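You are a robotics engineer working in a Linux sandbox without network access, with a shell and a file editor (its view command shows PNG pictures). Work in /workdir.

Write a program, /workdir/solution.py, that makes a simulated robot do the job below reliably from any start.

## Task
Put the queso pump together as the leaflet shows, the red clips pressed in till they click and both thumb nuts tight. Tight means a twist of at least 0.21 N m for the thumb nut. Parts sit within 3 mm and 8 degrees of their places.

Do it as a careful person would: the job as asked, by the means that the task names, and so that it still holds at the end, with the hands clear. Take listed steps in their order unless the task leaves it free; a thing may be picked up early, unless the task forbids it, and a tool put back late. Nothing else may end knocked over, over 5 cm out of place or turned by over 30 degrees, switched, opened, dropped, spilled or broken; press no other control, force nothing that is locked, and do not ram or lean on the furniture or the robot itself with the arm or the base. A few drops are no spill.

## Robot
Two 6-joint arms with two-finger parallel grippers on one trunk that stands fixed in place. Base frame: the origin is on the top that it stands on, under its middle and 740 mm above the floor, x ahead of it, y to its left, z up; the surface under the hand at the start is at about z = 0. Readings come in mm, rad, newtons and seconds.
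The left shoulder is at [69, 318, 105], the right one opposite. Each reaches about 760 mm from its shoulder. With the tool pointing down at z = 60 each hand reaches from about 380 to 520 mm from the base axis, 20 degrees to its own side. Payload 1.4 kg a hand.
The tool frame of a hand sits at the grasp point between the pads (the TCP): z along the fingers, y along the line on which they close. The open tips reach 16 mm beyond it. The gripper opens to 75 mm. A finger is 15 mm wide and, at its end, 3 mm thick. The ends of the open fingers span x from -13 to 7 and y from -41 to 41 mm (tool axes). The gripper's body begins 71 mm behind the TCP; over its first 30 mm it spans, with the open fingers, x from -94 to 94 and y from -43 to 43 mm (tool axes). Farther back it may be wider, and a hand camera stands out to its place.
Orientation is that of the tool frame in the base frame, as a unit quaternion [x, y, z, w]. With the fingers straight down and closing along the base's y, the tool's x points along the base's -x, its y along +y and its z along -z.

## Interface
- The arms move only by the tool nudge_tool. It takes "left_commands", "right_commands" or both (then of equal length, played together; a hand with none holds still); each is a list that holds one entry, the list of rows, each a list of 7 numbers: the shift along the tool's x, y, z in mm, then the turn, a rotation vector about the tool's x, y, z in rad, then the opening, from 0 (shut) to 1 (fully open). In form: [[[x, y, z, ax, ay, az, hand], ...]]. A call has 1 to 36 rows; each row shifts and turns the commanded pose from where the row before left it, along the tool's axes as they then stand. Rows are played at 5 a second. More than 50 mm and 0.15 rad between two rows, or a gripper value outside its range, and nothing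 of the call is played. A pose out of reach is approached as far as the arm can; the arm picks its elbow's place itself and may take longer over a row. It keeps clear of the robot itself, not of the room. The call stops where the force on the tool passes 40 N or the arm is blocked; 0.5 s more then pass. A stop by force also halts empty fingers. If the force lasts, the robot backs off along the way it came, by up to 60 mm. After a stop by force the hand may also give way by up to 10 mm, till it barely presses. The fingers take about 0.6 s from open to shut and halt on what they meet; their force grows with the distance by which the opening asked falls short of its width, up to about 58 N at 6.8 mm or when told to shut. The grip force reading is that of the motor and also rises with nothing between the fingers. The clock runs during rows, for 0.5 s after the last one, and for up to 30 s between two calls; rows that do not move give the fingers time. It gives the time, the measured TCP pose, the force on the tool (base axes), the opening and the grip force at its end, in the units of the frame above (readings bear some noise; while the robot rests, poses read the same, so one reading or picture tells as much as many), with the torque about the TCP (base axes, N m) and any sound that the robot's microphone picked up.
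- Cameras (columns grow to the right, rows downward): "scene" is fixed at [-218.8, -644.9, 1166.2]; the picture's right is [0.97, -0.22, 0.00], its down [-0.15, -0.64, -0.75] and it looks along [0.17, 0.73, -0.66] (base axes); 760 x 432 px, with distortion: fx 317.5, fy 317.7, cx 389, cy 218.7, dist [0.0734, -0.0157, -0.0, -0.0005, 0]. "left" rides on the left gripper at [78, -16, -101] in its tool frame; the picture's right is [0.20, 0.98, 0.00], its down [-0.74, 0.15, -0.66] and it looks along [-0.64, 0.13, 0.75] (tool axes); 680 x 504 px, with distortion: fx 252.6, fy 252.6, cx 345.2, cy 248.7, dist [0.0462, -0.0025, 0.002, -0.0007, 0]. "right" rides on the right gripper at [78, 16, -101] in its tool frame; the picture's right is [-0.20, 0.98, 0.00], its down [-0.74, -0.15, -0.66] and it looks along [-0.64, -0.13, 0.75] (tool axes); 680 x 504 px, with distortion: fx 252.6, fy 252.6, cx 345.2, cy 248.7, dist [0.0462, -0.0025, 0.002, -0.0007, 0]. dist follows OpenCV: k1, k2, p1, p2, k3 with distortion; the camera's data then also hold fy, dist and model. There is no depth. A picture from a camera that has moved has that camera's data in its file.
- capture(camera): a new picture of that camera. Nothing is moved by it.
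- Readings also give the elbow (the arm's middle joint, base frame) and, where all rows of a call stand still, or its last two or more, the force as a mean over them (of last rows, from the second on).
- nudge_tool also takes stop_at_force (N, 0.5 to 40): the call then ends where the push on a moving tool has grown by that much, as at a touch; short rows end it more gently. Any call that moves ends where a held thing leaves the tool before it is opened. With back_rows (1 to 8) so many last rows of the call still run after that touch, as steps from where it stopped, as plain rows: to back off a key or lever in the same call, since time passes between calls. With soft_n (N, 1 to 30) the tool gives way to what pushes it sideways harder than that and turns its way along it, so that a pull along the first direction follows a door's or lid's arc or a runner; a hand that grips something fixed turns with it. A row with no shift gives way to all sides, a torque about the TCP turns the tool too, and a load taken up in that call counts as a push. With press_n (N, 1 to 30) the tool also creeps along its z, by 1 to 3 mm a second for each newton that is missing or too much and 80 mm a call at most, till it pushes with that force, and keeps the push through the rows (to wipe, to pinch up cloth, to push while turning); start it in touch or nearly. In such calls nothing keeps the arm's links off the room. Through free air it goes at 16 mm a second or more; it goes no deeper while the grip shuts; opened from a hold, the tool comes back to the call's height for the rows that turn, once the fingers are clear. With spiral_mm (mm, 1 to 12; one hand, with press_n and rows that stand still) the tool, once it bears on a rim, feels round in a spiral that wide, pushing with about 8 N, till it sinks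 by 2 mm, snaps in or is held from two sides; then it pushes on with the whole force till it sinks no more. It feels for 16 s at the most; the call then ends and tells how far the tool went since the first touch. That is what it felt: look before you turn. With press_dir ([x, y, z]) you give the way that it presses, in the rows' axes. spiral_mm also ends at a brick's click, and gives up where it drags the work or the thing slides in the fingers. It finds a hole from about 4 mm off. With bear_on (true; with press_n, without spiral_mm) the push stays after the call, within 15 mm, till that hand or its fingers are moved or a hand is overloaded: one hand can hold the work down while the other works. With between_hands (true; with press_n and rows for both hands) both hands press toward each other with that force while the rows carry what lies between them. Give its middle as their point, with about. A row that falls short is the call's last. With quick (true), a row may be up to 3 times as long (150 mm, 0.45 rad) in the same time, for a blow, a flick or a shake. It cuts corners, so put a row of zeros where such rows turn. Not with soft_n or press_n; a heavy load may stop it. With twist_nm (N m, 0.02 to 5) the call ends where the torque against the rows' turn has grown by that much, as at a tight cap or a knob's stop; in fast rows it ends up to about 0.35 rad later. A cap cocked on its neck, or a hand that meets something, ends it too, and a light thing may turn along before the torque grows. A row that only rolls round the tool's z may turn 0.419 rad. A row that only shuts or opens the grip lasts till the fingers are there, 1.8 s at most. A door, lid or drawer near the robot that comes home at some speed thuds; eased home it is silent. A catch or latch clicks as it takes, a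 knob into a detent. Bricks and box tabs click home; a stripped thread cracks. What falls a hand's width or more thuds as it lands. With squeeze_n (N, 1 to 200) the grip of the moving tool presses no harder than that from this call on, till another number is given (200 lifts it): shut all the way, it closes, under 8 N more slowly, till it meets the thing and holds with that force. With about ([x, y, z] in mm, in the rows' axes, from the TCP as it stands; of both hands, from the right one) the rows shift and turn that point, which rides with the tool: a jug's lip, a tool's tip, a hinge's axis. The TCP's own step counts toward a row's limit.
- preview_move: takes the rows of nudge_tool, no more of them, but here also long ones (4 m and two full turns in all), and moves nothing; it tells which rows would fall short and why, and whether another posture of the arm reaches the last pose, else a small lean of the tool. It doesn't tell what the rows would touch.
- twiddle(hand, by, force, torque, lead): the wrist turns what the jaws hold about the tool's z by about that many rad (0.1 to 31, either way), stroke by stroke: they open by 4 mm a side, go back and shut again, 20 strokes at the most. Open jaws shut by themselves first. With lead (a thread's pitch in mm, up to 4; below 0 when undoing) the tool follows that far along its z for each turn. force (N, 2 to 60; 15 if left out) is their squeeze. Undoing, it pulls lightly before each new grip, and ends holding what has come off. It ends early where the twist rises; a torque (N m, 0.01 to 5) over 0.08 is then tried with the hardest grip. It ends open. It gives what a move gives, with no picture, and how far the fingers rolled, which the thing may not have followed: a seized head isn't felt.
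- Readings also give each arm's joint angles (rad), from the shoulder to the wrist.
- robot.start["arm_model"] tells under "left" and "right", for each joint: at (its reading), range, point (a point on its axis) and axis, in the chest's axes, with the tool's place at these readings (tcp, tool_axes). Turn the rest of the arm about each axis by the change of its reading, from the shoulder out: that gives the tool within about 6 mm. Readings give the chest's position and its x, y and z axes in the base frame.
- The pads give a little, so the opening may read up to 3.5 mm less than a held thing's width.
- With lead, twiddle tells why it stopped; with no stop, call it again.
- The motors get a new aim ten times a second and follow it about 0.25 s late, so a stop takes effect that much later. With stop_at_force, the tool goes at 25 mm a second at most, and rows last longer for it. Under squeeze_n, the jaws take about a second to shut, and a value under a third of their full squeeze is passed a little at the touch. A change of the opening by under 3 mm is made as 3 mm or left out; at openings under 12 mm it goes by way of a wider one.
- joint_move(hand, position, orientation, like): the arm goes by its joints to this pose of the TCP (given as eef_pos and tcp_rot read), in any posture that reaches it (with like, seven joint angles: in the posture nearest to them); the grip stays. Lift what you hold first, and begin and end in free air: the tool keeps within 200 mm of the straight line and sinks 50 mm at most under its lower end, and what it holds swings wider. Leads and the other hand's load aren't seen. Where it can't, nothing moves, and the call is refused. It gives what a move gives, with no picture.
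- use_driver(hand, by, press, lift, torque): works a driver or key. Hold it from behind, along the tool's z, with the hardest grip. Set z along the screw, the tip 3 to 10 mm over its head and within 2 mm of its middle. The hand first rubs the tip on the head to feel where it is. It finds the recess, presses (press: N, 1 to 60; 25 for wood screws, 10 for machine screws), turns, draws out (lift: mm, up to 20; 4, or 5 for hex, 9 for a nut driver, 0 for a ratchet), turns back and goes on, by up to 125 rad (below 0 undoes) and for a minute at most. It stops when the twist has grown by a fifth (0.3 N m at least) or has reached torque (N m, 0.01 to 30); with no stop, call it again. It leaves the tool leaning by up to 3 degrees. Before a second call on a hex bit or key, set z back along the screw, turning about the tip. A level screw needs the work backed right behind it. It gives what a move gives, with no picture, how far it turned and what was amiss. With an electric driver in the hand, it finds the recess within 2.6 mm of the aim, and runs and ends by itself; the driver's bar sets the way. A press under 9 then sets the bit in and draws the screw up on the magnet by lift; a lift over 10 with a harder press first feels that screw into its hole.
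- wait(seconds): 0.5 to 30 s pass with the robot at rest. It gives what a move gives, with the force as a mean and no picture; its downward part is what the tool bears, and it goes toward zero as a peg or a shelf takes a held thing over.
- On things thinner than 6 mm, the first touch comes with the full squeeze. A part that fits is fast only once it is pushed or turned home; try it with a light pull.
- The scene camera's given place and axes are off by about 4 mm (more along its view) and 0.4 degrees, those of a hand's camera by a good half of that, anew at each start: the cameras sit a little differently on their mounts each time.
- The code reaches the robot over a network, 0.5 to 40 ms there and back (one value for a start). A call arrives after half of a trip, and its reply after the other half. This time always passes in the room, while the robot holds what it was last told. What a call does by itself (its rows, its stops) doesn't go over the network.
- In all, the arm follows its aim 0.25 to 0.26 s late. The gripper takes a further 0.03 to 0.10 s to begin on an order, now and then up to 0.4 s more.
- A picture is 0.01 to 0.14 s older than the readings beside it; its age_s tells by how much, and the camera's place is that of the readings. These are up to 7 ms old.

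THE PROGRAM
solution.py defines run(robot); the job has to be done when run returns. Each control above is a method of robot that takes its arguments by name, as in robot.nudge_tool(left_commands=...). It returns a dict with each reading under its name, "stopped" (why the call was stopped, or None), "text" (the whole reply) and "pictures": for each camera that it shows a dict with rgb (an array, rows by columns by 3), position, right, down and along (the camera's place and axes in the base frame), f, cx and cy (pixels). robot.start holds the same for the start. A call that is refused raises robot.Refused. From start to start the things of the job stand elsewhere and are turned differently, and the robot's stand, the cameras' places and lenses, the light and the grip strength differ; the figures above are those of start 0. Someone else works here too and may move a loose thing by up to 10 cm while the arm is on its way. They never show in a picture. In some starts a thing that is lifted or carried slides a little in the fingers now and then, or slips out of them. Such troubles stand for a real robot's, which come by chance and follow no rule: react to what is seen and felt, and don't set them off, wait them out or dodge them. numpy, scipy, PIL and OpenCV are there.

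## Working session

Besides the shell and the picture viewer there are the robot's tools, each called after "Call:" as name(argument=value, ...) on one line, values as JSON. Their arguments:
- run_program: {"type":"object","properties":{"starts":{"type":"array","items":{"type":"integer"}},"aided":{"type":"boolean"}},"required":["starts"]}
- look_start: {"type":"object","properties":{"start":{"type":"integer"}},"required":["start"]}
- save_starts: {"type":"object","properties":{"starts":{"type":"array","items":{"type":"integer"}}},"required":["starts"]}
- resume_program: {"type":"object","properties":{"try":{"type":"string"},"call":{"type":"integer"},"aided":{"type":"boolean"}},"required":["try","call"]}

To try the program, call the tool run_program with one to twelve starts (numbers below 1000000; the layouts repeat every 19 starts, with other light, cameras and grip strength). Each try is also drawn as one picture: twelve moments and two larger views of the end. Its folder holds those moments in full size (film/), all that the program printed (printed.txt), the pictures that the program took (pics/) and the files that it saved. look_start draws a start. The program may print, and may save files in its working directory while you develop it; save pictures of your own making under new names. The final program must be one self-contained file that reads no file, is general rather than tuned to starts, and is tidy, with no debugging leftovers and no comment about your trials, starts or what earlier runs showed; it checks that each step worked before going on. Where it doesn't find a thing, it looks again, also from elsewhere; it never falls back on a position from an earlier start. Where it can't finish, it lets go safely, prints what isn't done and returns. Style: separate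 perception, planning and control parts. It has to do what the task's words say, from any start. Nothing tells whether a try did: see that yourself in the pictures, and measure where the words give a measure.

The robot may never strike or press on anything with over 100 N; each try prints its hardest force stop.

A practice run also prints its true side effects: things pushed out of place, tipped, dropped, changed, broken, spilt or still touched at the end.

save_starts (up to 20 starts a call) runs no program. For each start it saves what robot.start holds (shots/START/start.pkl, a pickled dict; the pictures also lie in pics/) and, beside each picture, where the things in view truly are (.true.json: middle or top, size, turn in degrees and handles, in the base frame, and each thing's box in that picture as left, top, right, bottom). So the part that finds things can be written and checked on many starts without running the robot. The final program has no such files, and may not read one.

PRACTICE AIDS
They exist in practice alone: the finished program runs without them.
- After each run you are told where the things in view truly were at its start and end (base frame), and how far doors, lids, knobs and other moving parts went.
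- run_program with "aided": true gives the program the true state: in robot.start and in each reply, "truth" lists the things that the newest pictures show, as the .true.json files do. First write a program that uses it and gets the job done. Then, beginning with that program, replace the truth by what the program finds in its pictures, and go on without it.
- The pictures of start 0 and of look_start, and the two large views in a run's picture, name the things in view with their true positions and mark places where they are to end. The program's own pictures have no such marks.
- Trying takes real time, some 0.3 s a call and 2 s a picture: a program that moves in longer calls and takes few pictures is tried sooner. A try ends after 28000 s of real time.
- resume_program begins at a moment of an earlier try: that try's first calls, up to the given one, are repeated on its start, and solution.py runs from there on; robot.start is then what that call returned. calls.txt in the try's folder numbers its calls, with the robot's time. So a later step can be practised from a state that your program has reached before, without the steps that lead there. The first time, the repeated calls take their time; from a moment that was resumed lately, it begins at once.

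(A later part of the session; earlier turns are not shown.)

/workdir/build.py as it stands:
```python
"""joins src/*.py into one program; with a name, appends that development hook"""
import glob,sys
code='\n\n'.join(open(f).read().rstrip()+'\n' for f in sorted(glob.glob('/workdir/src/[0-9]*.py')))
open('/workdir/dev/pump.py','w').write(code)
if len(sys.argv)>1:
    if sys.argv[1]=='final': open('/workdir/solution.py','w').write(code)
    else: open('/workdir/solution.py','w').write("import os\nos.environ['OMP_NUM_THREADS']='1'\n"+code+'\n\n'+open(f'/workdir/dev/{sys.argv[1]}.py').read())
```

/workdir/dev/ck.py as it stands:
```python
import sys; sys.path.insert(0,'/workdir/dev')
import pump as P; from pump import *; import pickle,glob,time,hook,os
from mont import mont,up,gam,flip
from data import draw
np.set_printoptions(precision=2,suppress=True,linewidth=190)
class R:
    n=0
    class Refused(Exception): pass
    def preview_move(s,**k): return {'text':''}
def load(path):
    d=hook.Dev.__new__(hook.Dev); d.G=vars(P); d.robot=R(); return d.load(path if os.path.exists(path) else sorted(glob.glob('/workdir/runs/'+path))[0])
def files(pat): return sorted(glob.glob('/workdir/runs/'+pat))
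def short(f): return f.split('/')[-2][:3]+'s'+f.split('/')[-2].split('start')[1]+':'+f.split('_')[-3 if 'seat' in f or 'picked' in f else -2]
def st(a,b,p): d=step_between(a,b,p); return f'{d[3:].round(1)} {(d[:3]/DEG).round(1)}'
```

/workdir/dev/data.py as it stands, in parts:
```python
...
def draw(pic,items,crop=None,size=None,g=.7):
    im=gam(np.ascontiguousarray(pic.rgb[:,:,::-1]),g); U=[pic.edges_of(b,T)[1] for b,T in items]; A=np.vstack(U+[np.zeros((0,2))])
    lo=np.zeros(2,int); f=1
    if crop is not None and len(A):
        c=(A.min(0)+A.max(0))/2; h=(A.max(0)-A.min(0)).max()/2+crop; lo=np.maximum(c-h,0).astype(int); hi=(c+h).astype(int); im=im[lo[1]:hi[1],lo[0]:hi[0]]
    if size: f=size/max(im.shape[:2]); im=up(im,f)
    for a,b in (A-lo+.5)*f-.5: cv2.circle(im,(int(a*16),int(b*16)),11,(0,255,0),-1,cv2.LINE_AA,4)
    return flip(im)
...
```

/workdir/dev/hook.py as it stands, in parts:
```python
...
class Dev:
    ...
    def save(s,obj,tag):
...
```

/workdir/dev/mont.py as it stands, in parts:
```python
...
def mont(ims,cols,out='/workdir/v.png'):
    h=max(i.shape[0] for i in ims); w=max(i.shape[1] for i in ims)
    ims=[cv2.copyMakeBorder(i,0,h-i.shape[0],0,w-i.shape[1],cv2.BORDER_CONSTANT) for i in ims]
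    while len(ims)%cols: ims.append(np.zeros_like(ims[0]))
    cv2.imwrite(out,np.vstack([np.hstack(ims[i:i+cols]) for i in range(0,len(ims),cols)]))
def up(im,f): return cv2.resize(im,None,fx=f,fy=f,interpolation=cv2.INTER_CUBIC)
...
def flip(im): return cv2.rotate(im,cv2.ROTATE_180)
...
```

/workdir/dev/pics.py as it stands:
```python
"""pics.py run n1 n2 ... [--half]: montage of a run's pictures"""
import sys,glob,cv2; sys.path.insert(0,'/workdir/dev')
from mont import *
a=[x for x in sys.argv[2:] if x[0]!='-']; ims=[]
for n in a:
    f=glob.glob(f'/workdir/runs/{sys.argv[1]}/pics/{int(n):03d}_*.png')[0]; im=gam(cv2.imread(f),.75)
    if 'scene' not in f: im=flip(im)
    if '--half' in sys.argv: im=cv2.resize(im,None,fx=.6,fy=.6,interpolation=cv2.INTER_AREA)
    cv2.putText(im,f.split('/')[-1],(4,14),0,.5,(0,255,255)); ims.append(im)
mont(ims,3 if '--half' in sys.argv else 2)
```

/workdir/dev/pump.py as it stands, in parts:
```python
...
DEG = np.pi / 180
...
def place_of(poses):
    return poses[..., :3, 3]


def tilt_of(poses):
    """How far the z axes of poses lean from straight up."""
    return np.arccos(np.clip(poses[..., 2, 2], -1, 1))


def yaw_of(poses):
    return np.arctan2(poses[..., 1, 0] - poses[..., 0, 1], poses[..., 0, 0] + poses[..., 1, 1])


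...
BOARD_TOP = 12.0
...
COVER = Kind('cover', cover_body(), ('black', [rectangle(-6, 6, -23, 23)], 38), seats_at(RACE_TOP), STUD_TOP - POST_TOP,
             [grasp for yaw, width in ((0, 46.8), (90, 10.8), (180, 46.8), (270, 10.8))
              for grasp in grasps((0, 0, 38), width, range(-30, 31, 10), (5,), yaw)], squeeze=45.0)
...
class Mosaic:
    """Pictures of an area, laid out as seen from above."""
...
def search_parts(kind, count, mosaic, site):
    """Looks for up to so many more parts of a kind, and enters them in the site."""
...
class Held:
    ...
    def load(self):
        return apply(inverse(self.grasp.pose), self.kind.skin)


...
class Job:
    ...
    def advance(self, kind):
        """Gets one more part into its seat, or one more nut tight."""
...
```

View /workdir/v.png

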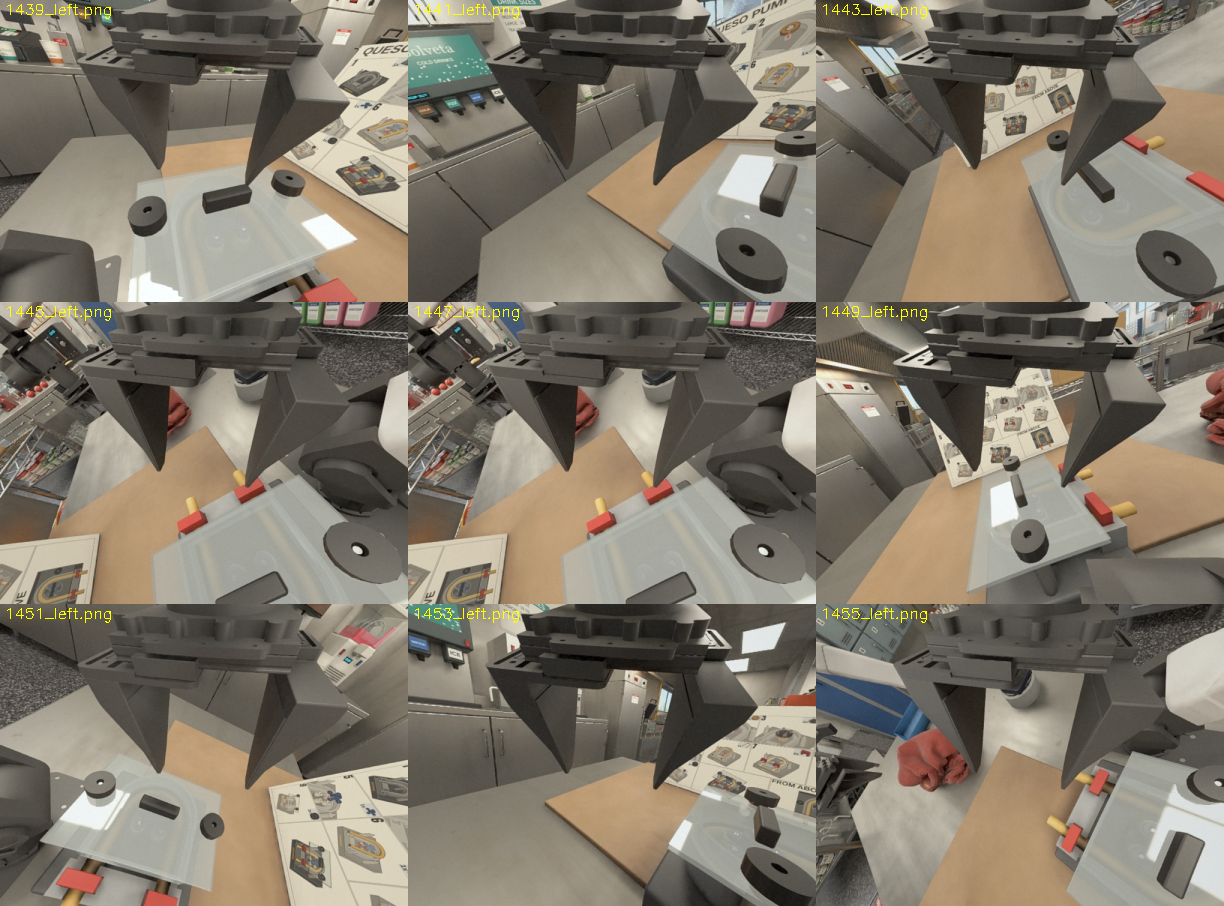

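```bash
cd /workdir; cat src/48_tracking.py; sed -n 1,58p src/42_housing.py; cat src/46_parts.py; sed -n 231,248p src/20_shapes.py
```

```text
# ----------------------------------------------------------------------------------------------
# Perception: following things that have been found
# ----------------------------------------------------------------------------------------------

def follow_housing(picture, site, held=()):
    """The housing's pose as a picture shows it.  If it has been moved, the site is told."""
    screens = [(part.kind.body, part.pose) for part in site.parts] + list(held)
    start = slide_onto_edges(HOUSING, site.housing, picture, 6, screens)
    fit = fit_edges(HOUSING, start, [picture], (0.004, 0.004, 0.02, 3, 3, 0.8), (4, 3, 2, 2), screens, prior=site.housing)
    if fit.length < 300:
        return site.housing
    if fit.support < 0.5:
        raise Astray('the housing is not where it was')
    step = step_between(site.housing, fit.pose, 70 * Z) * (0, 0, 1, 1, 1, 0)
    if norm(step * (0, 0, 80, 1, 1, 0)) > 1.0:
        site.move_housing(moved(site.housing, step, place_of(site.housing)))
    return fit.pose


def register(picture, site, held=()):
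    """Puts a picture's camera where the housing in it says; gives the way back to the arm's frame."""
    back = follow_housing(picture, site, held)
    back = back @ inverse(site.housing)
    picture.pose, picture.tool = inverse(back) @ picture.pose, inverse(back) @ picture.tool
    picture.from_world = inverse(picture.pose)
    return back


def follow_rotor(pictures, site, held=()):
    """Corrects the pose of the mounted rotor within its play; its rollers go along."""
    rotor = next(part for part in site.parts if part.kind is ROTOR)
    screens = site.screens(rotor.middle, rotor) + list(held)
    fit = fit_edges(ROTOR.body, rotor.pose, pictures, (0.002, 0.002, 0.02, 0.25, 0.25, 0.1), (3, 2, 2), screens)
    if fit.support > 0.4:
        for part in site.parts:
            if part.kind is ROLLER and part.seat is not None:
                part.pose = fit.pose @ inverse(rotor.pose) @ part.pose
        rotor.pose = fit.pose


def follow_part(part, pictures, site, twins=False):
    """Corrects the pose of a loose part from pictures; tells whether the last one still shows it."""
    kind, screens = part.kind, site.screens(part.middle, part)
    start = likeliest(kind.body, part.pose[None], pictures, (7.5, 7.5, 0), screens)[0]
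    fit = fit_edges(kind.body, start, pictures, (0.06, 0.06, 0.1, 3, 3, 1.5), (5, 4, 3, 2, 2), screens)
    if twins:
        fit = truest_twin(kind, fit, pictures, screens)
    fit = at_rest(kind, fit, pictures, screens, site) or above_ground(kind, fit, pictures, screens, site)
    last = fit_edges(kind.body, fit.pose, pictures[-1:], (0.03, 0.03, 0.03, 2, 2, 1), (4, 3, 2), screens)
    there = fit.support > 0.56 and (last.support > 0.45 or last.length < 40)
    if there:
        part.pose = fit.pose
    return there


def follow_held(kind, grasp, picture):
    """The grasp as a picture shows it, which differs if the part has slid; None if it's gone."""
    pose = picture.tool @ inverse(grasp.pose)
    stayed = fit_edges(kind.body, pose, [picture], (0.006, 0.006, 0.006, 0.3, 0.3, 0.3), (3, 2, 2))
    best = fit_edges(kind.body, pose, [picture], (0.05, 0.15, 0.05, 3, 1, 3), (6, 4, 3, 2, 2), axes=picture.tool)
    if best.support < 0.65:
        pinch = apply(picture.tool, 10 * Z)
        tried = np.array([moved(pose, np.r_[angle * picture.tool[:3, 1], 0, 0, 0], pinch)
                          for angle in np.arange(-60, 61, 4 if kind.large else 10) * DEG])
        fits = [fit_edges(kind.body, start, [picture], (0.05, 0.15, 0.05, 3, 1, 3), (4, 3, 2, 2), axes=picture.tool)
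                for start in likeliest(kind.body, tried, [picture], (9, 9, 0))]
        best = max(fits + [best], key=lambda fit: fit.merit)
    if stayed.support > best.support - 0.06:
        best = stayed
    return Grasp(inverse(best.pose) @ picture.tool, grasp.width, 0.0, grasp.mounting_cost) if best.support > 0.42 else None


def first_held(reach, kind, picture):
    """The grasp just after the fingers have shut, when the part still has its old height."""
    planned, found = inverse(reach.grasp.pose), inverse(picture.tool) @ reach.pose
    step = step_between(planned, found, kind.body.middle) * (0, 1, 0, 1, 0, 1)
    pose = picture.tool @ moved(planned, step, apply(planned, kind.body.middle))
    fit = fit_edges(kind.body, pose, [picture], (0.012, 0.012, 0.05, 2, 2, 0.5), (5, 4, 3, 2, 2))
    return Grasp(inverse(fit.pose if fit.support > 0.5 else pose) @ picture.tool, reach.grasp.width, 0.0, reach.grasp.mounting_cost)


def fit_at_seat(part, seat, pictures, site):
    """The fit of a part that has been put in: in its seat, or wherever it has stuck on the way."""
    kind, screens = part.kind, site.screens(part.middle, part)
    higher = shift(np.outer(np.arange(0, kind.entry + 5, 2.5), site.housing[:3, 2])) @ seat
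    fits = [fit_edges(kind.body, start, pictures, (0.03, 0.03, 0.06, 0.7, 0.7, 1.5), (4, 3, 2, 2), screens)
            for start in [part.pose, *likeliest(kind.body, higher, pictures, (1.5, 1.5, 0), screens, 2)]]
    return max(fits, key=lambda fit: fit.support + 0.08 * (fit is fits[0]))
# ----------------------------------------------------------------------------------------------
# Perception: the board and the housing, and the arms' calibration on them
# ----------------------------------------------------------------------------------------------

FREE = (0.15, 0.15, 0.15, 30, 30, 30)
LEVEL = (1e-3, 1e-3, 0.2, 30, 30, 0.1)
FIXED = (1e-3, 1e-3, 1e-3, 0.1, 0.1, 0.1)
WORK_AREA = ((30, -560), (560, 780))


def is_brown(colours):
    red, green, blue = np.moveaxis(colours + 4, -1, 0)
    return (red > 1.42 * blue) & (red > 1.15 * green) & (red < 1.7 * green) & (green > 1.12 * blue)


def search_board(pictures):
    """The board's pose, from where brown gives way to other colours; None if nowhere."""
    grid = Grid(np.subtract(WORK_AREA[0], (0, 60)), WORK_AREA[1], 4.0)
    votes, views = 0.0, 0.5
    for picture in pictures:
        colours, shown = grid.lay_out(picture, BOARD_TOP, steep=0.4 if picture.arm else 0.15)
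        votes, views = votes + np.where(is_brown(colours), 1, -1) * shown, views + shown
    rims = [grid.stamp([rectangle(-out, 330, -330 - out, 330 + out)], 490) for out in (-30, 0, 30)]
    pattern = 2 * rims[1] - rims[0] - rims[2]
    score, near_edge = grid.best_match((votes / views).astype('f4'), pattern, np.arange(-14, 15) * DEG)
    return near_edge @ shift(270 * X) if score > 0.15 * np.abs(pattern).sum() else None


def sight(body, guess, picture, reach, screens=()):
    """A large body's fit in one picture near a guessed pose, or None if it doesn't show clearly."""
    wide = (np.arange(0.88, 1.13, 0.04), np.arange(-8, 9, 4) * DEG) if reach > 12 else ()
    start = slide_onto_edges(body, guess, picture, reach, screens, *wide) if reach else guess
    spans = (6, 4, 3, 2, 2) if wide else (4, 3, 2, 2)
    fit = fit_edges(body, start, [picture], FREE if reach else np.divide(FREE, 10), spans, screens)
    if reach > 14 and fit.support < 0.75:
        return sight(body, fit.pose, picture, 14, screens)
    return fit if fit.support > 0.6 and fit.length > 350 else None


def search_housing(pictures, board):
    """Looks all over the board for the bright rim of the race; gives the best picture and fit."""
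    grid = Grid(place_of(board)[:2] - (330, 380), place_of(board)[:2] + (110, 380), 3.0)
    rim = grid.stamp([solid[:, :2] for solid in HOUSING.solids if solid[:, 2].max() == RACE_TOP], 125)
    rim = cv2.GaussianBlur(rim, (0, 0), 0.7) - cv2.GaussianBlur(rim, (0, 0), 2.5)
    for height in BOARD_TOP + np.array([0, 16, -16]):
        matches = []
        for picture in pictures:
            colours, shown = grid.lay_out(picture, height + RACE_TOP, [(LEAFLET, board @ LEAFLET_ON_BOARD)])
            light = np.log(colours[..., 2] + 10)
            ridges = np.clip((light - cv2.GaussianBlur(light, (0, 0), 3)) / 0.2, -1, 1) * shown
            matches.append((*grid.best_match(ridges.astype('f4'), rim, around(48)), picture))
        matches.sort(key=lambda match: -match[0])
        found = [(picture, sight(HOUSING, shift(height * Z) @ pose, picture, 16)) for _, pose, picture in matches[:5]]
        found = [(picture, fit) for picture, fit in found if fit and fit.support > 0.75]
        if found:
            return max(found, key=lambda pair: pair[1].support * pair[1].length ** 0.2)
    return None, None

# ----------------------------------------------------------------------------------------------
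# Perception: loose parts
# ----------------------------------------------------------------------------------------------

def has_colour(name, colours):
    """Which cells of a laid-out picture have a colour; white and black go by the surroundings."""
    red, green, blue = np.moveaxis(colours + 4, -1, 0)
    if name == 'red':
        return (red > 1.9 * green) & (red > 1.9 * blue)
    if name == 'blue':
        return (blue > 1.25 * red) & (blue > 1.1 * green)
    if name == 'golden':
        return (green > 1.68 * blue) & (red > green) & (red < 1.8 * green)
    if name == 'white':
        surroundings = cv2.morphologyEx(green, cv2.MORPH_OPEN, np.ones((17, 17)))
        return (green > 1.25 * surroundings) & (red < 1.3 * blue) & (blue < 1.1 * red)
    surroundings = cv2.morphologyEx(green, cv2.MORPH_CLOSE, np.ones((37, 37)))
    black = (green < 0.66 * surroundings) & (red < 1.4 * blue) & (blue < 1.2 * red)
    return black if name == 'black' else black | has_colour('golden', colours)


class Mosaic:
    """Pictures of an area, laid out as seen from above."""

    def __init__(self, pictures, site, area, cell=2.0):
        self.grid, self.views = Grid(*area, cell), []
        self.floor = BOARD_TOP * np.clip(1 + site.inside_board(self.grid.places) / 18, 0, 1)
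        coarse = Grid(*area, 6.0)
        points = np.dstack([coarse.places, site.surface(coarse.places) + 12])
        for picture in pictures:
            shown = coarse.lay_out(picture, points[..., 2], site.furniture)[1]
            weight = shown * np.minimum(1, 250 / norm(points - picture.eye, axis=2)) ** 2
            self.views.append((picture, cv2.resize(weight.astype('f4'), self.floor.shape[::-1])))

    def share(self, colour, heights, doubt=0.15):
        """For each cell, the share of the views in which it has a colour; near views count more."""
        points = np.dstack([self.grid.places, np.broadcast_to(heights, self.floor.shape)])
        votes, views = 0.0, doubt
        for picture, weight in self.views:
            pixels = picture.pixels(points[::3, ::3])
            pixels = cv2.warpAffine(pixels, np.eye(2, 3) * 3, weight.shape[::-1], borderMode=cv2.BORDER_REPLICATE)
            votes, views = votes + weight * has_colour(colour, picture.sample(pixels)), views + weight
        return (votes / views).astype('f4')


def find_cloth(pictures, site):
    """Layers of the large red heap: they reach as far as the views leave room for it."""
    centre = place_of(site.board)[:2]
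    mosaic = Mosaic(pictures, site, (centre - (400, 800), centre + (200, 620)), 6.0)
    heaps, below = [], 1
    for height in range(10, 150, 25):
        red = cv2.morphologyEx((mosaic.share('red', height, 0.005) > 0.45).astype('u1'), cv2.MORPH_CLOSE, np.ones((5, 5)))
        below = cv2.morphologyEx(red & below, cv2.MORPH_OPEN, np.ones((5, 5) if heaps else (11, 11)))
        for outline in cv2.findContours(below, cv2.RETR_EXTERNAL, cv2.CHAIN_APPROX_SIMPLE)[0]:
            heaps.append((mosaic.grid.places[outline[:, 0, 1], outline[:, 0, 0]], height + 12))
        below = cv2.erode(below, np.ones((3, 3)))
    return heaps


def search_parts(kind, count, mosaic, site):
    """Looks for up to so many more parts of a kind, and enters them in the site."""
    grid, pictures = mosaic.grid, [picture for picture, _ in mosaic.views]
    colour, marks, height = kind.mark
    share = mosaic.share(colour, (BOARD_TOP if kind.large else mosaic.floor) + height)
    taken = [apply(part.pose, solid) for part in site.parts for solid in part.kind.body.solids]
    taken += [apply(site.leaflet @ shift(-18 * X), LEAFLET.corners)]
    taken += [ring(62, around(12), pillar) for pillar in PILLARS]
    for corners in taken + [outline for outline, _ in site.heaps if colour == 'red']:
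        grid.clear(share, corners[:, :2])
    inner = grid.stamp(marks, norm(np.vstack(marks), axis=1).max() + 16)
    outer = cv2.dilate(inner, np.ones((13, 13))) - cv2.dilate(inner, np.ones((5, 5)))
    pattern = inner / inner.sum() - outer / outer.sum()
    fits = []
    for _ in range(count + 5):
        score, spot = grid.best_match(share, pattern, around(90) if kind.large else [0])
        if score < 0.12 or sum(fit.support > 0.6 for fit in fits) == count:
            break
        fit = locate(kind, spot, pictures, site)
        known = [part.middle for part in site.parts] + [apply(other.pose, kind.body.middle) for other in fits]
        if fit and all(norm(middle - apply(fit.pose, kind.body.middle)) > 12 for middle in known):
            fits.append(fit)
            grid.clear(share, apply(fit.pose, kind.body.corners)[:, :2])
        for mark in marks:
            grid.clear(share, apply(spot, lifted(mark, 0))[:, :2])
    site.parts += [Part(kind, fit.pose) for fit in sorted(fits, key=lambda fit: -fit.support)[:count]]


def best_views(middle, radius, pictures, screens, count=4):
    """The nearest pictures that show most of a ball, from directions that differ."""
    probes = middle + 0.6 * radius * np.vstack([np.eye(3), -np.eye(3)[:2], np.zeros(3)])
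    toward = np.array([picture.eye for picture in pictures]) - middle
    worth = np.array([picture.shows(probes, screens).mean() ** 3 for picture in pictures]) / norm(toward, axis=1)
    worth[worth < max(0.3 * worth.max(), 4e-4)] = 0
    chosen = []
    while len(chosen) < count and worth.any():
        best = worth.argmax()
        chosen.append(pictures[best])
        worth *= np.clip(norm(unit(toward) - unit(toward[best]), axis=1) / 0.5, 0, 1)
    return chosen


def likeliest(body, poses, pictures, reach, screens=(), count=4):
    """Those of some poses whose edges match best, each shifted by up to reach (x, y, z) to do so."""
    offsets = np.stack(np.meshgrid(*(np.linspace(-r, r, 2 * round(r / 1.5) + 1) for r in reach)), -1).reshape(-1, 3)
    middles = apply(poses, body.middle)
    totals = np.zeros((len(poses), len(offsets)))
    for picture in pictures:
        moves = np.round(picture.pixels(middles.mean(0) + offsets) - picture.pixels(middles.mean(0))).astype(int)
        search = EdgeSearch(picture, np.vstack(picture.pixels(apply(poses, body.corners))), np.abs(moves).max() + 1)
        for total, pose in zip(totals, poses):
            _, pixels, normals, lengths = picture.edges_of(body, pose, screens)
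            scores = cv2.dilate(search.scores(pixels, normals, lengths), np.ones((2, 2))) - 0.3 * lengths.sum()
            total += scores[moves[:, 1] + search.reach, moves[:, 0] + search.reach]
    return [shift(offsets[totals[best].argmax()]) @ poses[best] for best in np.argsort(-totals.max(1))[:count]]


def at_rest(kind, fit, pictures, screens, site):
    """A fit made again on the condition that the part rests flat; None if it doesn't."""
    ups = [fit.pose[:3, :3] @ kind.symmetries[:, :3, :3] @ rest[2, :3] for rest in kind.rests]
    up = max(np.vstack(ups), key=lambda direction: direction[2])
    middle = apply(fit.pose, kind.body.middle)
    if not kind.alike and abs(fit.pose[2, 2]) < 0.5:
        up = unit(Z - fit.pose[:3, 2] * fit.pose[2, 2])
    flat = site.settled(kind, moved(fit.pose, np.r_[turn_of(turn_between(up, Z)), 0, 0, 0], middle))
    if up[2] < np.cos(14 * DEG) or norm(apply(flat, kind.body.middle) - middle) > 8:
        return None
    resting = fit_edges(kind.body, flat, pictures, (0.003, 0.003, 0.2, 8, 8, 0.5), (4, 3, 2, 2), screens)
    return resting if resting.support > fit.support - 0.06 else None


def above_ground(kind, fit, pictures, screens, site):
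    """A fit made again, nearer to the camera, if it has the part sticking in the ground."""
    depth = site.depth(kind, fit.pose)
    if depth < 1:
        return fit
    toward = unit(np.mean([picture.eye for picture in pictures], 0) - place_of(fit.pose))
    return fit_edges(kind.body, shift(depth * toward / toward[2]) @ fit.pose, pictures, (0.06, 0.06, 0.1, 3, 3, 0.4), (4, 3, 2, 2), screens)


def truest_twin(kind, fit, pictures, screens):
    """Of a fit and those of the turns that look much like it, the one that is borne out best."""
    about = shift(kind.body.middle)
    fits = [fit_edges(kind.body, fit.pose @ about @ twin @ inverse(about), pictures, (0.1, 0.1, 0.1, 3, 3, 3), (4, 3, 2, 2), screens)
            for twin in kind.twins]
    return max([fit] + fits, key=lambda other: other.merit)


def locate(kind, spot, pictures, site):
    """The fit of a part that lies about a spot, however it is turned; None if there is none."""
    body = kind.body
    middle = apply(spot, body.middle * kind.large) * (1, 1, 0)
    middle[2] = site.surface(middle) + body.middle[2]
    screens = site.screens(middle)
    views = best_views(middle, body.radius, pictures, screens)
    if not views:
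        return None
    if kind.large:
        flat = turn(Z, yaw_of(spot) + np.array([-3, 0, 3, 177, 180, 183]) * DEG)
        leaning = np.vstack([turn(axis, 6 * DEG) @ flat[1::3] for axis in lifted(ring(1, around(6)), 0)])
    else:
        flat, leaning = kind.lying(12 * DEG), kind.tumbled(20 * DEG)
    best = Fit(spot)
    for turns, reach in ((flat, (9, 9, 3)), (leaning, (9, 9, 6))):
        best = best_fit(body, site.settled(kind, kind.laid(turns, middle, 0)), views, reach, screens, best)
        if best.support > 0.6 and abs(site.inside_board(middle)) > body.radius + 8:
            break
    else:
        nudged = [moved(best.pose, np.r_[axis, 0, 0, 0], apply(best.pose, body.middle))
                  for axis in np.vstack([np.eye(3), -np.eye(3)]) * 2.5 / body.radius]
        best = best_fit(body, np.array(nudged), views, (3, 3, 3), screens, best)
    best = truest_twin(kind, best, views, screens)
    resting = at_rest(kind, best, views, screens, site)
    propped = abs(site.inside_board(middle)) < body.radius + 8
    if best.support < (0.55 if resting or propped else 0.72):
        return None
    best = resting or above_ground(kind, best, views, screens, site)
    if kind is COVER:
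        best.pose = max(best.pose, best.pose @ turn(Z, np.pi), key=lambda pose: skirt_shine(pose, pictures, screens))
    return best


def best_fit(body, poses, views, reach, screens, rival):
    fits = [fit_edges(body, pose, views, (0.25, 0.25, 0.25, 5, 5, 5), (4, 3, 3, 2, 2), screens)
            for pose in likeliest(body, poses, views[:3], reach, screens)]
    return max(fits + [rival], key=lambda fit: fit.merit)


def skirt_shine(pose, pictures, screens):
    """How clearly a line shows on the cover's plate where its skirt would lie behind it."""
    def skirt(radius):
        half = np.vstack([ring(radius, np.linspace(25, 60, 20) * DEG), np.c_[np.linspace(-50, -25, 20), np.full(20, radius)]])
        return apply(pose, lifted(np.vstack([half, half * (1, -1)]), 24))
    lines = np.array([skirt(radius) for radius in (47, 51, 53, 57)])
    shine = 0.0
    for picture in best_views(apply(pose, 24 * Z), 60, pictures, screens, 6):
        inner, first, second, outer = np.log(picture.sample(picture.pixels(lines))[..., 2] + 5)
        shine += np.clip(first + second - inner - outer, -0.05, 0.05)[picture.shows(lines[1], screens)].sum() ** 2
    return shine
def cover_body():
    body = Body(spacing=3.5)
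    body.prism(rectangle(-60, 60, -86, 86), 24, 28)
    body.prism(rectangle(-5.4, 5.4, -23.4, 23.4), 28, 46)
    bend = ring(56, np.linspace(-np.pi / 2, np.pi / 2, 9))
    body.block(np.vstack([bend, [(-60, 56), (-60, -56)]]), 0, 24)
    for y in (POST_Y, -POST_Y):
        body.arc(3.75, 28, (0, y))
    return body


def nut_body():
    """Stands on its collar."""
    body = Body(spacing=1.8)
    body.cylinder(14.7, 5, 18, bore=3.0)
    body.cylinder(9, 0, 5, bore=3.0)
    return body
```

```bash
cd /workdir; ls runs/024_start209/pics/*.png | sed 's/.*\///; s/_.*//' | sort -n | tail -27 | tr '\n' ' '; python3 dev/pics.py 024_start209 $(ls runs/024_start209/pics/*.png | sed 's/.*\///; s/_.*//' | sort -n | tail -25 | head -9) --half
```

```text
528 532 534 538 540 542 544 546 548 550 552 555 557 559 561 564 567 570 572 574 577 579 581 583 585 587 590 
```

View /workdir/v.png

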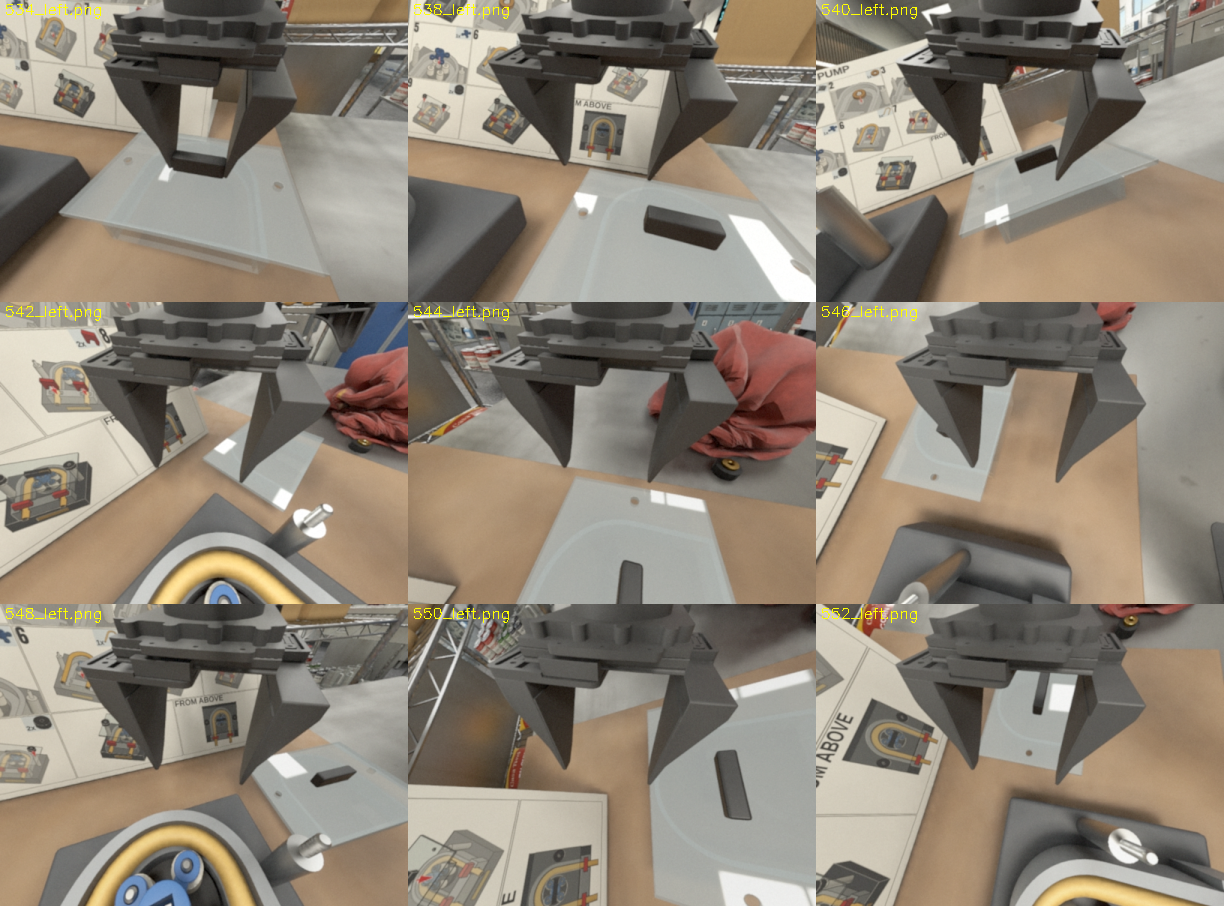

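```bash
cd /workdir; ls runs/024_start209/ck*cover*; cat >> dev/watch.py <<'E'
sp=search_parts
def search(kind,count,mosaic,site):
    if count==1 and site.surveyed and s.job and not s.pictures or count==1 and s.robot.n>130: s.hunted=(kind,[p for p,_ in mosaic.views],copy(site),list(site.parts))
    n=len(site.parts); sp(kind,count,mosaic,site)
    if len(site.parts)==n and getattr(s,'hunted',None) and 3<len(s.hunted[1])<10: s.save(s.hunted,'miss_'+kind.name)
G['search_parts']=search
E
cat > dev/res.py <<'E'
job=dev.job=load('024_start209/ck_*picked_cover*'); dev.pictures=[]
hunt0=hunt
import builtins
dev.G['hunt']=lambda crew,kind,last,pics,rounds=3: hunt0(crew,kind,last,pics,3)
job.advance(COVER)
E
python3 build.py h_res
```

```text
runs/024_start209/ck_0485_picked_cover.pkl
```

Call:
resume_program(try="024_start209", call=485)

```text
start 209: the program ran to its end; ended at 991 s after 23 calls; force stops 0; side effects: none; picture: runs/029_start209/film.png
truly, at the start (base frame, mm): pump housing middle [325.0, 350.0, 70.0], turned -90.0 degrees; bronze bush middle [160.0, 583.0, 13.0], turned 63.0 degrees; black rotor middle [311.0, 500.0, 29.0], turned -90.0 degrees; white roller middle [249.0, 519.0, 22.0], turned -78.0 degrees; white roller middle [147.0, 673.0, 9.0], turned 85.0 degrees; white roller middle [145.0, 81.0, 10.0], turned 92.0 degrees; white roller middle [388.0, 24.0, 22.0], turned 173.0 degrees; blue retainer middle [256.0, 679.0, 22.0], turned -156.0 degrees; pump tube middle [421.0, 572.0, 19.0], turned 0.0 degrees; clear cover middle [411.0, 135.0, 35.0], turned -90.0 degrees; red tube clip middle [157.0, 248.0, 14.0], turned -166.0 degrees; red tube clip middle [252.0, 111.0, 18.0], turned 140.0 degrees; thumb nut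 middle [180.0, 432.0, 21.0], turned 88.0 degrees; thumb nut middle [280.0, -23.0, 9.0], turned -56.0 degrees; loose red shirt middle [272.0, -147.0, 44.0], its own corners (two of the hem, then the upper outer ends) [[177.0, -157.0, 5.0], [282.0, -128.0, 2.0], [192.0, -277.0, 12.0], [202.0, -88.0, 1.0]], the middle of its top edge [383.0, -180.0, 5.0], 12% lying open; brown prep board middle [436.0, 350.0, 6.0], turned -90.0 degrees
truly, at the end (base frame, mm): pump housing middle [325.0, 350.0, 70.0], turned -90.0 degrees; black rotor middle [336.0, 350.0, 78.0], turned -175.0 degrees; blue retainer middle [336.0, 350.0, 97.0], turned -176.0 degrees; pump tube middle [302.0, 350.0, 77.0], turned -90.0 degrees; clear cover middle [400.0, 140.0, 35.0], turned -90.0 degrees; red tube clip middle [258.0, 310.0, 87.0], turned -90.0 degrees; red tube clip middle [258.0, 389.0, 87.0], turned 91.0 degrees; thumb nut middle [280.0, -23.0, 9.0], turned -56.0 degrees; brown prep board middle [436.0, 350.0, 6.0], turned -90.0 degrees; loose red shirt middle [272.0, -147.0, 44.0], its own corners (two of the hem, then the upper outer ends) [[177.0, -157.0, 5.0], [282.0, -128.0, 2.0], [192.0, -277.0, 12.0], [202.0, -88.0, 1.0]], the middle of its top edge [383.0, -180.0, 5.0], 12% lying open; queso pump leaflet middle [607.0, 355.0, 145.0], turned -89.0 degrees
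sim 991s real 60s cpu 18s calls 508; [487] cover: it has slipped in the fingers |     ~~~~~~~~~~~~~~^^^^^^^^^^^^^^^^^^^^^^^^^^^^^^^^^   File "solution.py", line 2893, in next_move     raise Lost(f'the {kind.name} is nowhere in view') <run_path>.Lost: the cover is nowhere in view
```

```bash
cd /workdir; cut -c1-200 runs/029_start209/log.txt | head -20; ls runs/029_start209/*.pkl
```

```text
[486 947s]  follow_held 0.54/1616 0.37/1706 [-0.2  0.2  0.5] [ 0.1 -0.3  0.1]deg w 47.6 ov1
[486 947s] places 3 left cost 0.3 seat 0 w 47/61 at [337. 353. 136.] lean 9
[487 950s]   reply stopped in row 4 (left hand): the held thing left the tool; the commanded pose is now the measured one {}
[487 950s] !! cover: it has slipped in the fingers
[508 991s] hunt cover [424. 191. 100.] False False
[508 991s] Traceback (most recent call last):
  File "/workdir/dev/hook.py", line 65, in guard
    try: fn()
         ~~^^
  File "solution.py", line 2940, in <lambda>
    dev=hook.Dev(globals(),robot); dev.guard(lambda: exec(open('/workdir/dev/res.py').read(),dict(globals(),dev=dev,load=lambda p: dev.load(sorted(glob.glob('/workdir/runs/'+p))[0]))))
                                                     ~~~~^^^^^^^^^^^^^^^^^^^^^^^^^^^^^^^^^^^^^^^^^^^^^^^^^^^^^^^^^^^^^^^^^^^^^^^^^^^^^^^^^^^^^^^^^^^^^^^^^^^^^^^^^^^^^^^^^^^^^^^^^^^^^^
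  File "<string>", line 5, in <module>
  File "/workdir/dev/hook.py", line 29, in w
    r=fn(*a,**k)
  File "solution.py", line 2868, in advance
    self.next_move(kind, to_seat=in_this_grasp < 3)
    ~~~~~~~~~~~~~~^^^^^^^^^^^^^^^^^^^^^^^^^^^^^^^^^
  File "solution.py", line 2893, in next_move
    raise Lost(f'the {kind.name} is nowhere in view')
runs/029_start209/ck_0501_miss_cover.pkl
runs/029_start209/ck_0508_miss_cover.pkl
```

```bash
cd /workdir/dev; cat > t_x.py <<'E'
from ck import *
kind,pics,site,parts=load('029_start209/ck_0508*'); site.parts=parts
m=Mosaic(pics,site,site.area); colour,marks,h=kind.mark
share=m.share(colour,BOARD_TOP+h)
L=P.locate
def loc(kind,spot,pictures,site):
    B=P.best_fit
    def bf(*a):
        r=B(*a); print('   best',round(r.support,2),round(r.length),place_of(r.pose).round(),round(yaw_of(r.pose)/DEG),round(tilt_of(r.pose)/DEG),'views',[pics.index(v) for v in a[2]]); bf.last=(r,a[2]); return r
    P.best_fit=bf; print('spot',place_of(spot).round(),round(yaw_of(spot)/DEG)); r=L(kind,spot,pictures,site); P.best_fit=B
    if not hasattr(loc,'first'): loc.first=bf.last
    return r
P.locate=loc
P.search_parts(kind,1,m,site)
r,views=loc.first
mont([up((255*share).astype('u1')[...,None].repeat(3,2),1.4)]+[cv2.resize(flip(draw(v,[(COVER.body,r.pose)])),None,fx=.8,fy=.8) for v in views[:3]],2)
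E
grep -n "def draw" -A8 data.py; OMP_NUM_THREADS=1 python3 t_x.py
```

```text
20:def draw(pic,items,crop=None,size=None,g=.7):
21-    im=gam(np.ascontiguousarray(pic.rgb[:,:,::-1]),g); U=[pic.edges_of(b,T)[1] for b,T in items]; A=np.vstack(U+[np.zeros((0,2))])
22-    lo=np.zeros(2,int); f=1
23-    if crop is not None and len(A):
24-        c=(A.min(0)+A.max(0))/2; h=(A.max(0)-A.min(0)).max()/2+crop; lo=np.maximum(c-h,0).astype(int); hi=(c+h).astype(int); im=im[lo[1]:hi[1],lo[0]:hi[0]]
25-    if size: f=size/max(im.shape[:2]); im=up(im,f)
26-    for a,b in (A-lo+.5)*f-.5: cv2.circle(im,(int(a*16),int(b*16)),11,(0,255,0),-1,cv2.LINE_AA,4)
27-    return flip(im)
28-NAMES={'bronze bush':'bush','black rotor':'rotor','white roller':'roller','blue retainer':'retainer','pump tube':'tube','clear cover':'cover','red tube clip':'clip','thumb nut':'nut'}
spot [154. 282.   0.] 68
   best 0.0 0 [154. 282.   0.] 68 0 views [5]
   best 0.0 0 [154. 282.   0.] 68 0 views [5]
   best 0.0 0 [154. 282.   0.] 68 0 views [5]
spot [158. 250.   0.] 176
spot [134. 264.   0.] -148
   best 0.0 0 [134. 264.   0.] -148 0 views [5]
   best 0.0 0 [134. 264.   0.] -148 0 views [5]
   best 0.0 0 [134. 264.   0.] -148 0 views [5]
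spot [398. 552.   0.] 0
   best 0.0 0 [398. 552.   0.] 0 0 views [8]
   best 0.0 0 [398. 552.   0.] 0 0 views [8]
   best 0.0 0 [398. 552.   0.] 0 0 views [8]
spot [128. 252.   0.] -132
spot [140. 278.   0.] -148
   best 0.0 0 [140. 278.   0.] -148 0 views [5]
   best 0.0 0 [140. 278.   0.] -148 0 views [5]
   best 0.0 0 [140. 278.   0.] -148 0 views [5]
```

View /workdir/v.png

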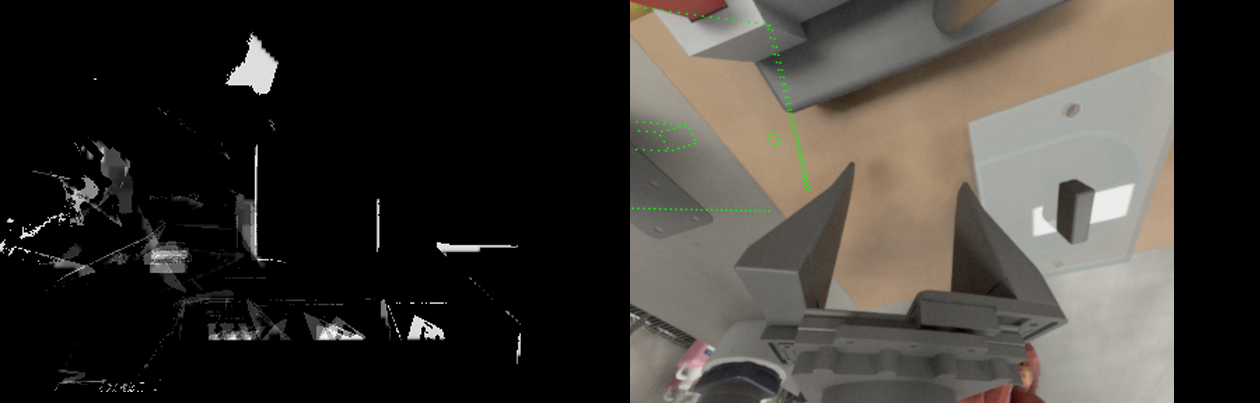

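```bash
cd /workdir; cat src/58_views.py; sed -n 250,264p src/20_shapes.py; grep -n "LEAFLET_ON_BOARD =" -B2 -A2 src/*.py; sed -n 1,75p src/40_picture.py
```

```text
# ----------------------------------------------------------------------------------------------
# Planning: views
# ----------------------------------------------------------------------------------------------

def fan_of_views(navigator, board):
    """Postures in which a camera sweeps the board, once rolled to each side."""
    foot = navigator.model.foot
    low, high = np.clip(np.arctan2(board[1, 3] + np.array([-330, 330]) - foot[1, 3], 130), -65 * DEG, 65 * DEG)
    swings = np.linspace(high, low, int(np.ceil((high - low) / (33 * DEG))) + 1)
    sweeps = [turn(Z, swings[::way]) @ shift((240, 0, 200)) @ turn(Y, -14 * DEG) @ turn(Z, way * np.pi / 2) @ DOWN
              for way in (1, -1)]
    return usable(navigator, foot @ np.vstack(sweeps))


def usable(navigator, tools):
    postures = navigator.model.solve(tools)
    postures = postures[navigator.in_reach(postures, 0.08)]
    return postures[navigator.free(postures, FULL_OPENING, navigator.TRANSIT + 4)]


def views_of(navigator, target, distances=(190, 250)):
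    """Postures from which the camera has a point in the clear part of its picture."""
    turns = [turn(Z, around(12)) @ turn(Y, pitch * DEG) @ turn(X, roll * DEG) @ DOWN
             for pitch in (-35, -20, -5, 10, 25) for roll in (-25, 0, 25)]
    postures = np.zeros((0, 6))
    for aside in (0, 20, -20, 35, -35):
        if len(postures) < 25:
            sights = place_of(navigator.model.mount) + np.outer(distances, apply(turn(X, aside * DEG) @ turn(Y, -15 * DEG), Z))
            tools = shift(target) @ np.vstack(turns)[:, None] @ shift(-sights)
            postures = np.vstack([postures, usable(navigator, tools.reshape(-1, 4, 4))])
    return postures


def varied(postures, known, count):
    """Postures that differ as much as can be from the known ones and each other, as a short tour."""
    chosen, tour = list(known), [known[-1]]
    for _ in range(min(count, len(postures))):
        gaps = [norm((postures - other) * (1, 1, 1, 1, 1, 0.35), axis=1) for other in chosen]
        chosen.append(postures[np.min(gaps, 0).argmax()])
    waiting = chosen[len(known):]
    while waiting:
        tour.append(waiting.pop(np.argmin([np.abs(other - tour[-1]).max() for other in waiting])))
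    return tour[1:]


def next_view(navigator, here, points, screens, eyes=(), facing=Z):
    """A posture near the present one that shows the points on a face, from a side that the eyes lack."""
    model, target = navigator.model, points.mean(0)
    postures = views_of(navigator, target, (150, 190, 240, 320))
    toward = place_of(model.tool(postures) @ model.camera) - target
    costs = 0.5 * np.abs(postures - here).max(1) + norm(toward, axis=1) / 150 + 4 * np.maximum(0.75 - np.abs(unit(toward) @ facing), 0)
    for eye in eyes:
        costs += 5 * np.maximum(0.6 - norm(unit(toward) - unit(eye - target), axis=1), 0)
    best = (np.inf, None)
    for index in np.argsort(costs)[:60]:
        if costs[index] < best[0]:
            hidden = 1 - Picture.imagined(model, postures[index]).shows(points, screens).mean()
            best = min(best, (costs[index] + 5 * hidden, postures[index]), key=lambda pair: pair[0])
    return best
def board_body():
    body = Body(spacing=12.0)
    body.prism(rectangle(-270, 270, -330, 330), 0, BOARD_TOP)
    return body


def leaflet_body():
    """The leaflet on its stand: a wedge with the frame at the middle of its lower front edge."""
    body = Body(spacing=12.0)
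    face = np.array([(0, -210, 0), (0, 210, 0), (193, 210, 265), (193, -210, 265)])
    body.solid(face, face * (1, 1, 0))
    for pair in zip(face, np.roll(face, 1, 0)):
        body.line(*pair)
    return body

src/20_shapes.py-123-PINS = rectangle(-15, 15, -15, 15)
src/20_shapes.py-124-BOARD_TOP = 12.0
src/20_shapes.py:125:LEAFLET_ON_BOARD = shift((74.5, 0, BOARD_TOP))
src/20_shapes.py-126-
src/20_shapes.py-127-
# ----------------------------------------------------------------------------------------------
# Perception: pictures and edges
# ----------------------------------------------------------------------------------------------

def stated_pose(shot):
    """The pose of a camera as the robot states it."""
    pose = shift(shot['position'])
    left, _, right = np.linalg.svd(np.array([shot['right'], shot['down'], shot['along']], float).T)
    pose[:3, :3] = left @ right
    return pose


class Picture:
    """A picture with its lens; one from a hand also keeps the readings of that moment."""

    def __init__(self, shot, arm=None, motors=None, heading=None, opening=None):
        self.rgb = np.asarray(shot['rgb'])
        self.size = np.array(self.rgb.shape[1::-1])
        self.focus = np.array([shot['f'], shot.get('fy', shot['f'])], float)
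        self.centre = np.array([shot['cx'], shot['cy']], float)
        self.distortion = np.array(shot.get('dist', np.zeros(5)), float)
        self.stated = stated_pose(shot)
        self.arm, self.motors, self.heading, self.opening = arm, motors, heading, opening
        self.place_camera()

    @staticmethod
    def imagined(arm, joints):
        """A stand-in for the picture that an arm would take in a posture."""
        picture = copy(arm.sample_picture)
        picture.arm, picture.motors, picture.heading, picture.opening = arm, joints - arm.errors[:6], 0.0, FULL_OPENING
        picture.place_camera()
        return picture

    def place_camera(self):
        """Works out the camera's pose from the arm's calibration as it now stands."""
        self.pose = self.stated
        if self.arm:
            self.tool = self.arm.tool(self.motors + self.arm.slip(self.motors, self.heading))
            self.pose = self.tool @ self.arm.camera
        self.from_world = inverse(self.pose)

    @property
    def eye(self):
        return place_of(self.pose)

    def pixels(self, points):
        """Where points show; those behind the camera fall far outside the picture."""
        local = apply(self.from_world, points)
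        flat = local[..., :2] / np.maximum(local[..., 2:], 0.01)
        x, y = np.moveaxis(np.clip(flat, -3, 3), -1, 0)
        k1, k2, p1, p2, k3 = self.distortion
        r2 = np.minimum(x * x + y * y, 4)
        gain = 1 + r2 * (k1 + r2 * (k2 + r2 * k3))
        bent = np.stack([x * gain + 2 * p1 * x * y + p2 * (r2 + 2 * x * x),
                         y * gain + 2 * p2 * x * y + p1 * (r2 + 2 * y * y)], axis=-1)
        return np.clip(flat, -9, 9) * self.focus + (bent - np.clip(flat, -3, 3)) * self.focus + self.centre

    def shows(self, points, screens=()):
        """Whether points lie in the picture, hidden neither by the hand nor by (body, pose) screens."""
        pixels = self.pixels(points)
        shown = ((pixels > 3) & (pixels < self.size - 4)).all(-1)
        screens = [(body, pose, 0.0) for body, pose in screens]
        if self.arm:
            screens.append((hand_body(round(self.opening)), self.tool, 0.8))
        for body, pose, grown in screens:
            back = inverse(pose)
            shown[shown] = ~body.hides(apply(back, points[shown]), apply(back, self.eye), grown)
        return shown

    def sample(self, pixels, image=None, smooth=cv2.INTER_LINEAR):
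        """An image's values at a two-dimensional array of pixel places."""
        image = self.rgb if image is None else image
        return cv2.remap(image, pixels.astype('f4'), None, smooth, borderMode=cv2.BORDER_REPLICATE).astype('f4')

    def edges_of(self, body, pose, screens=()):
```

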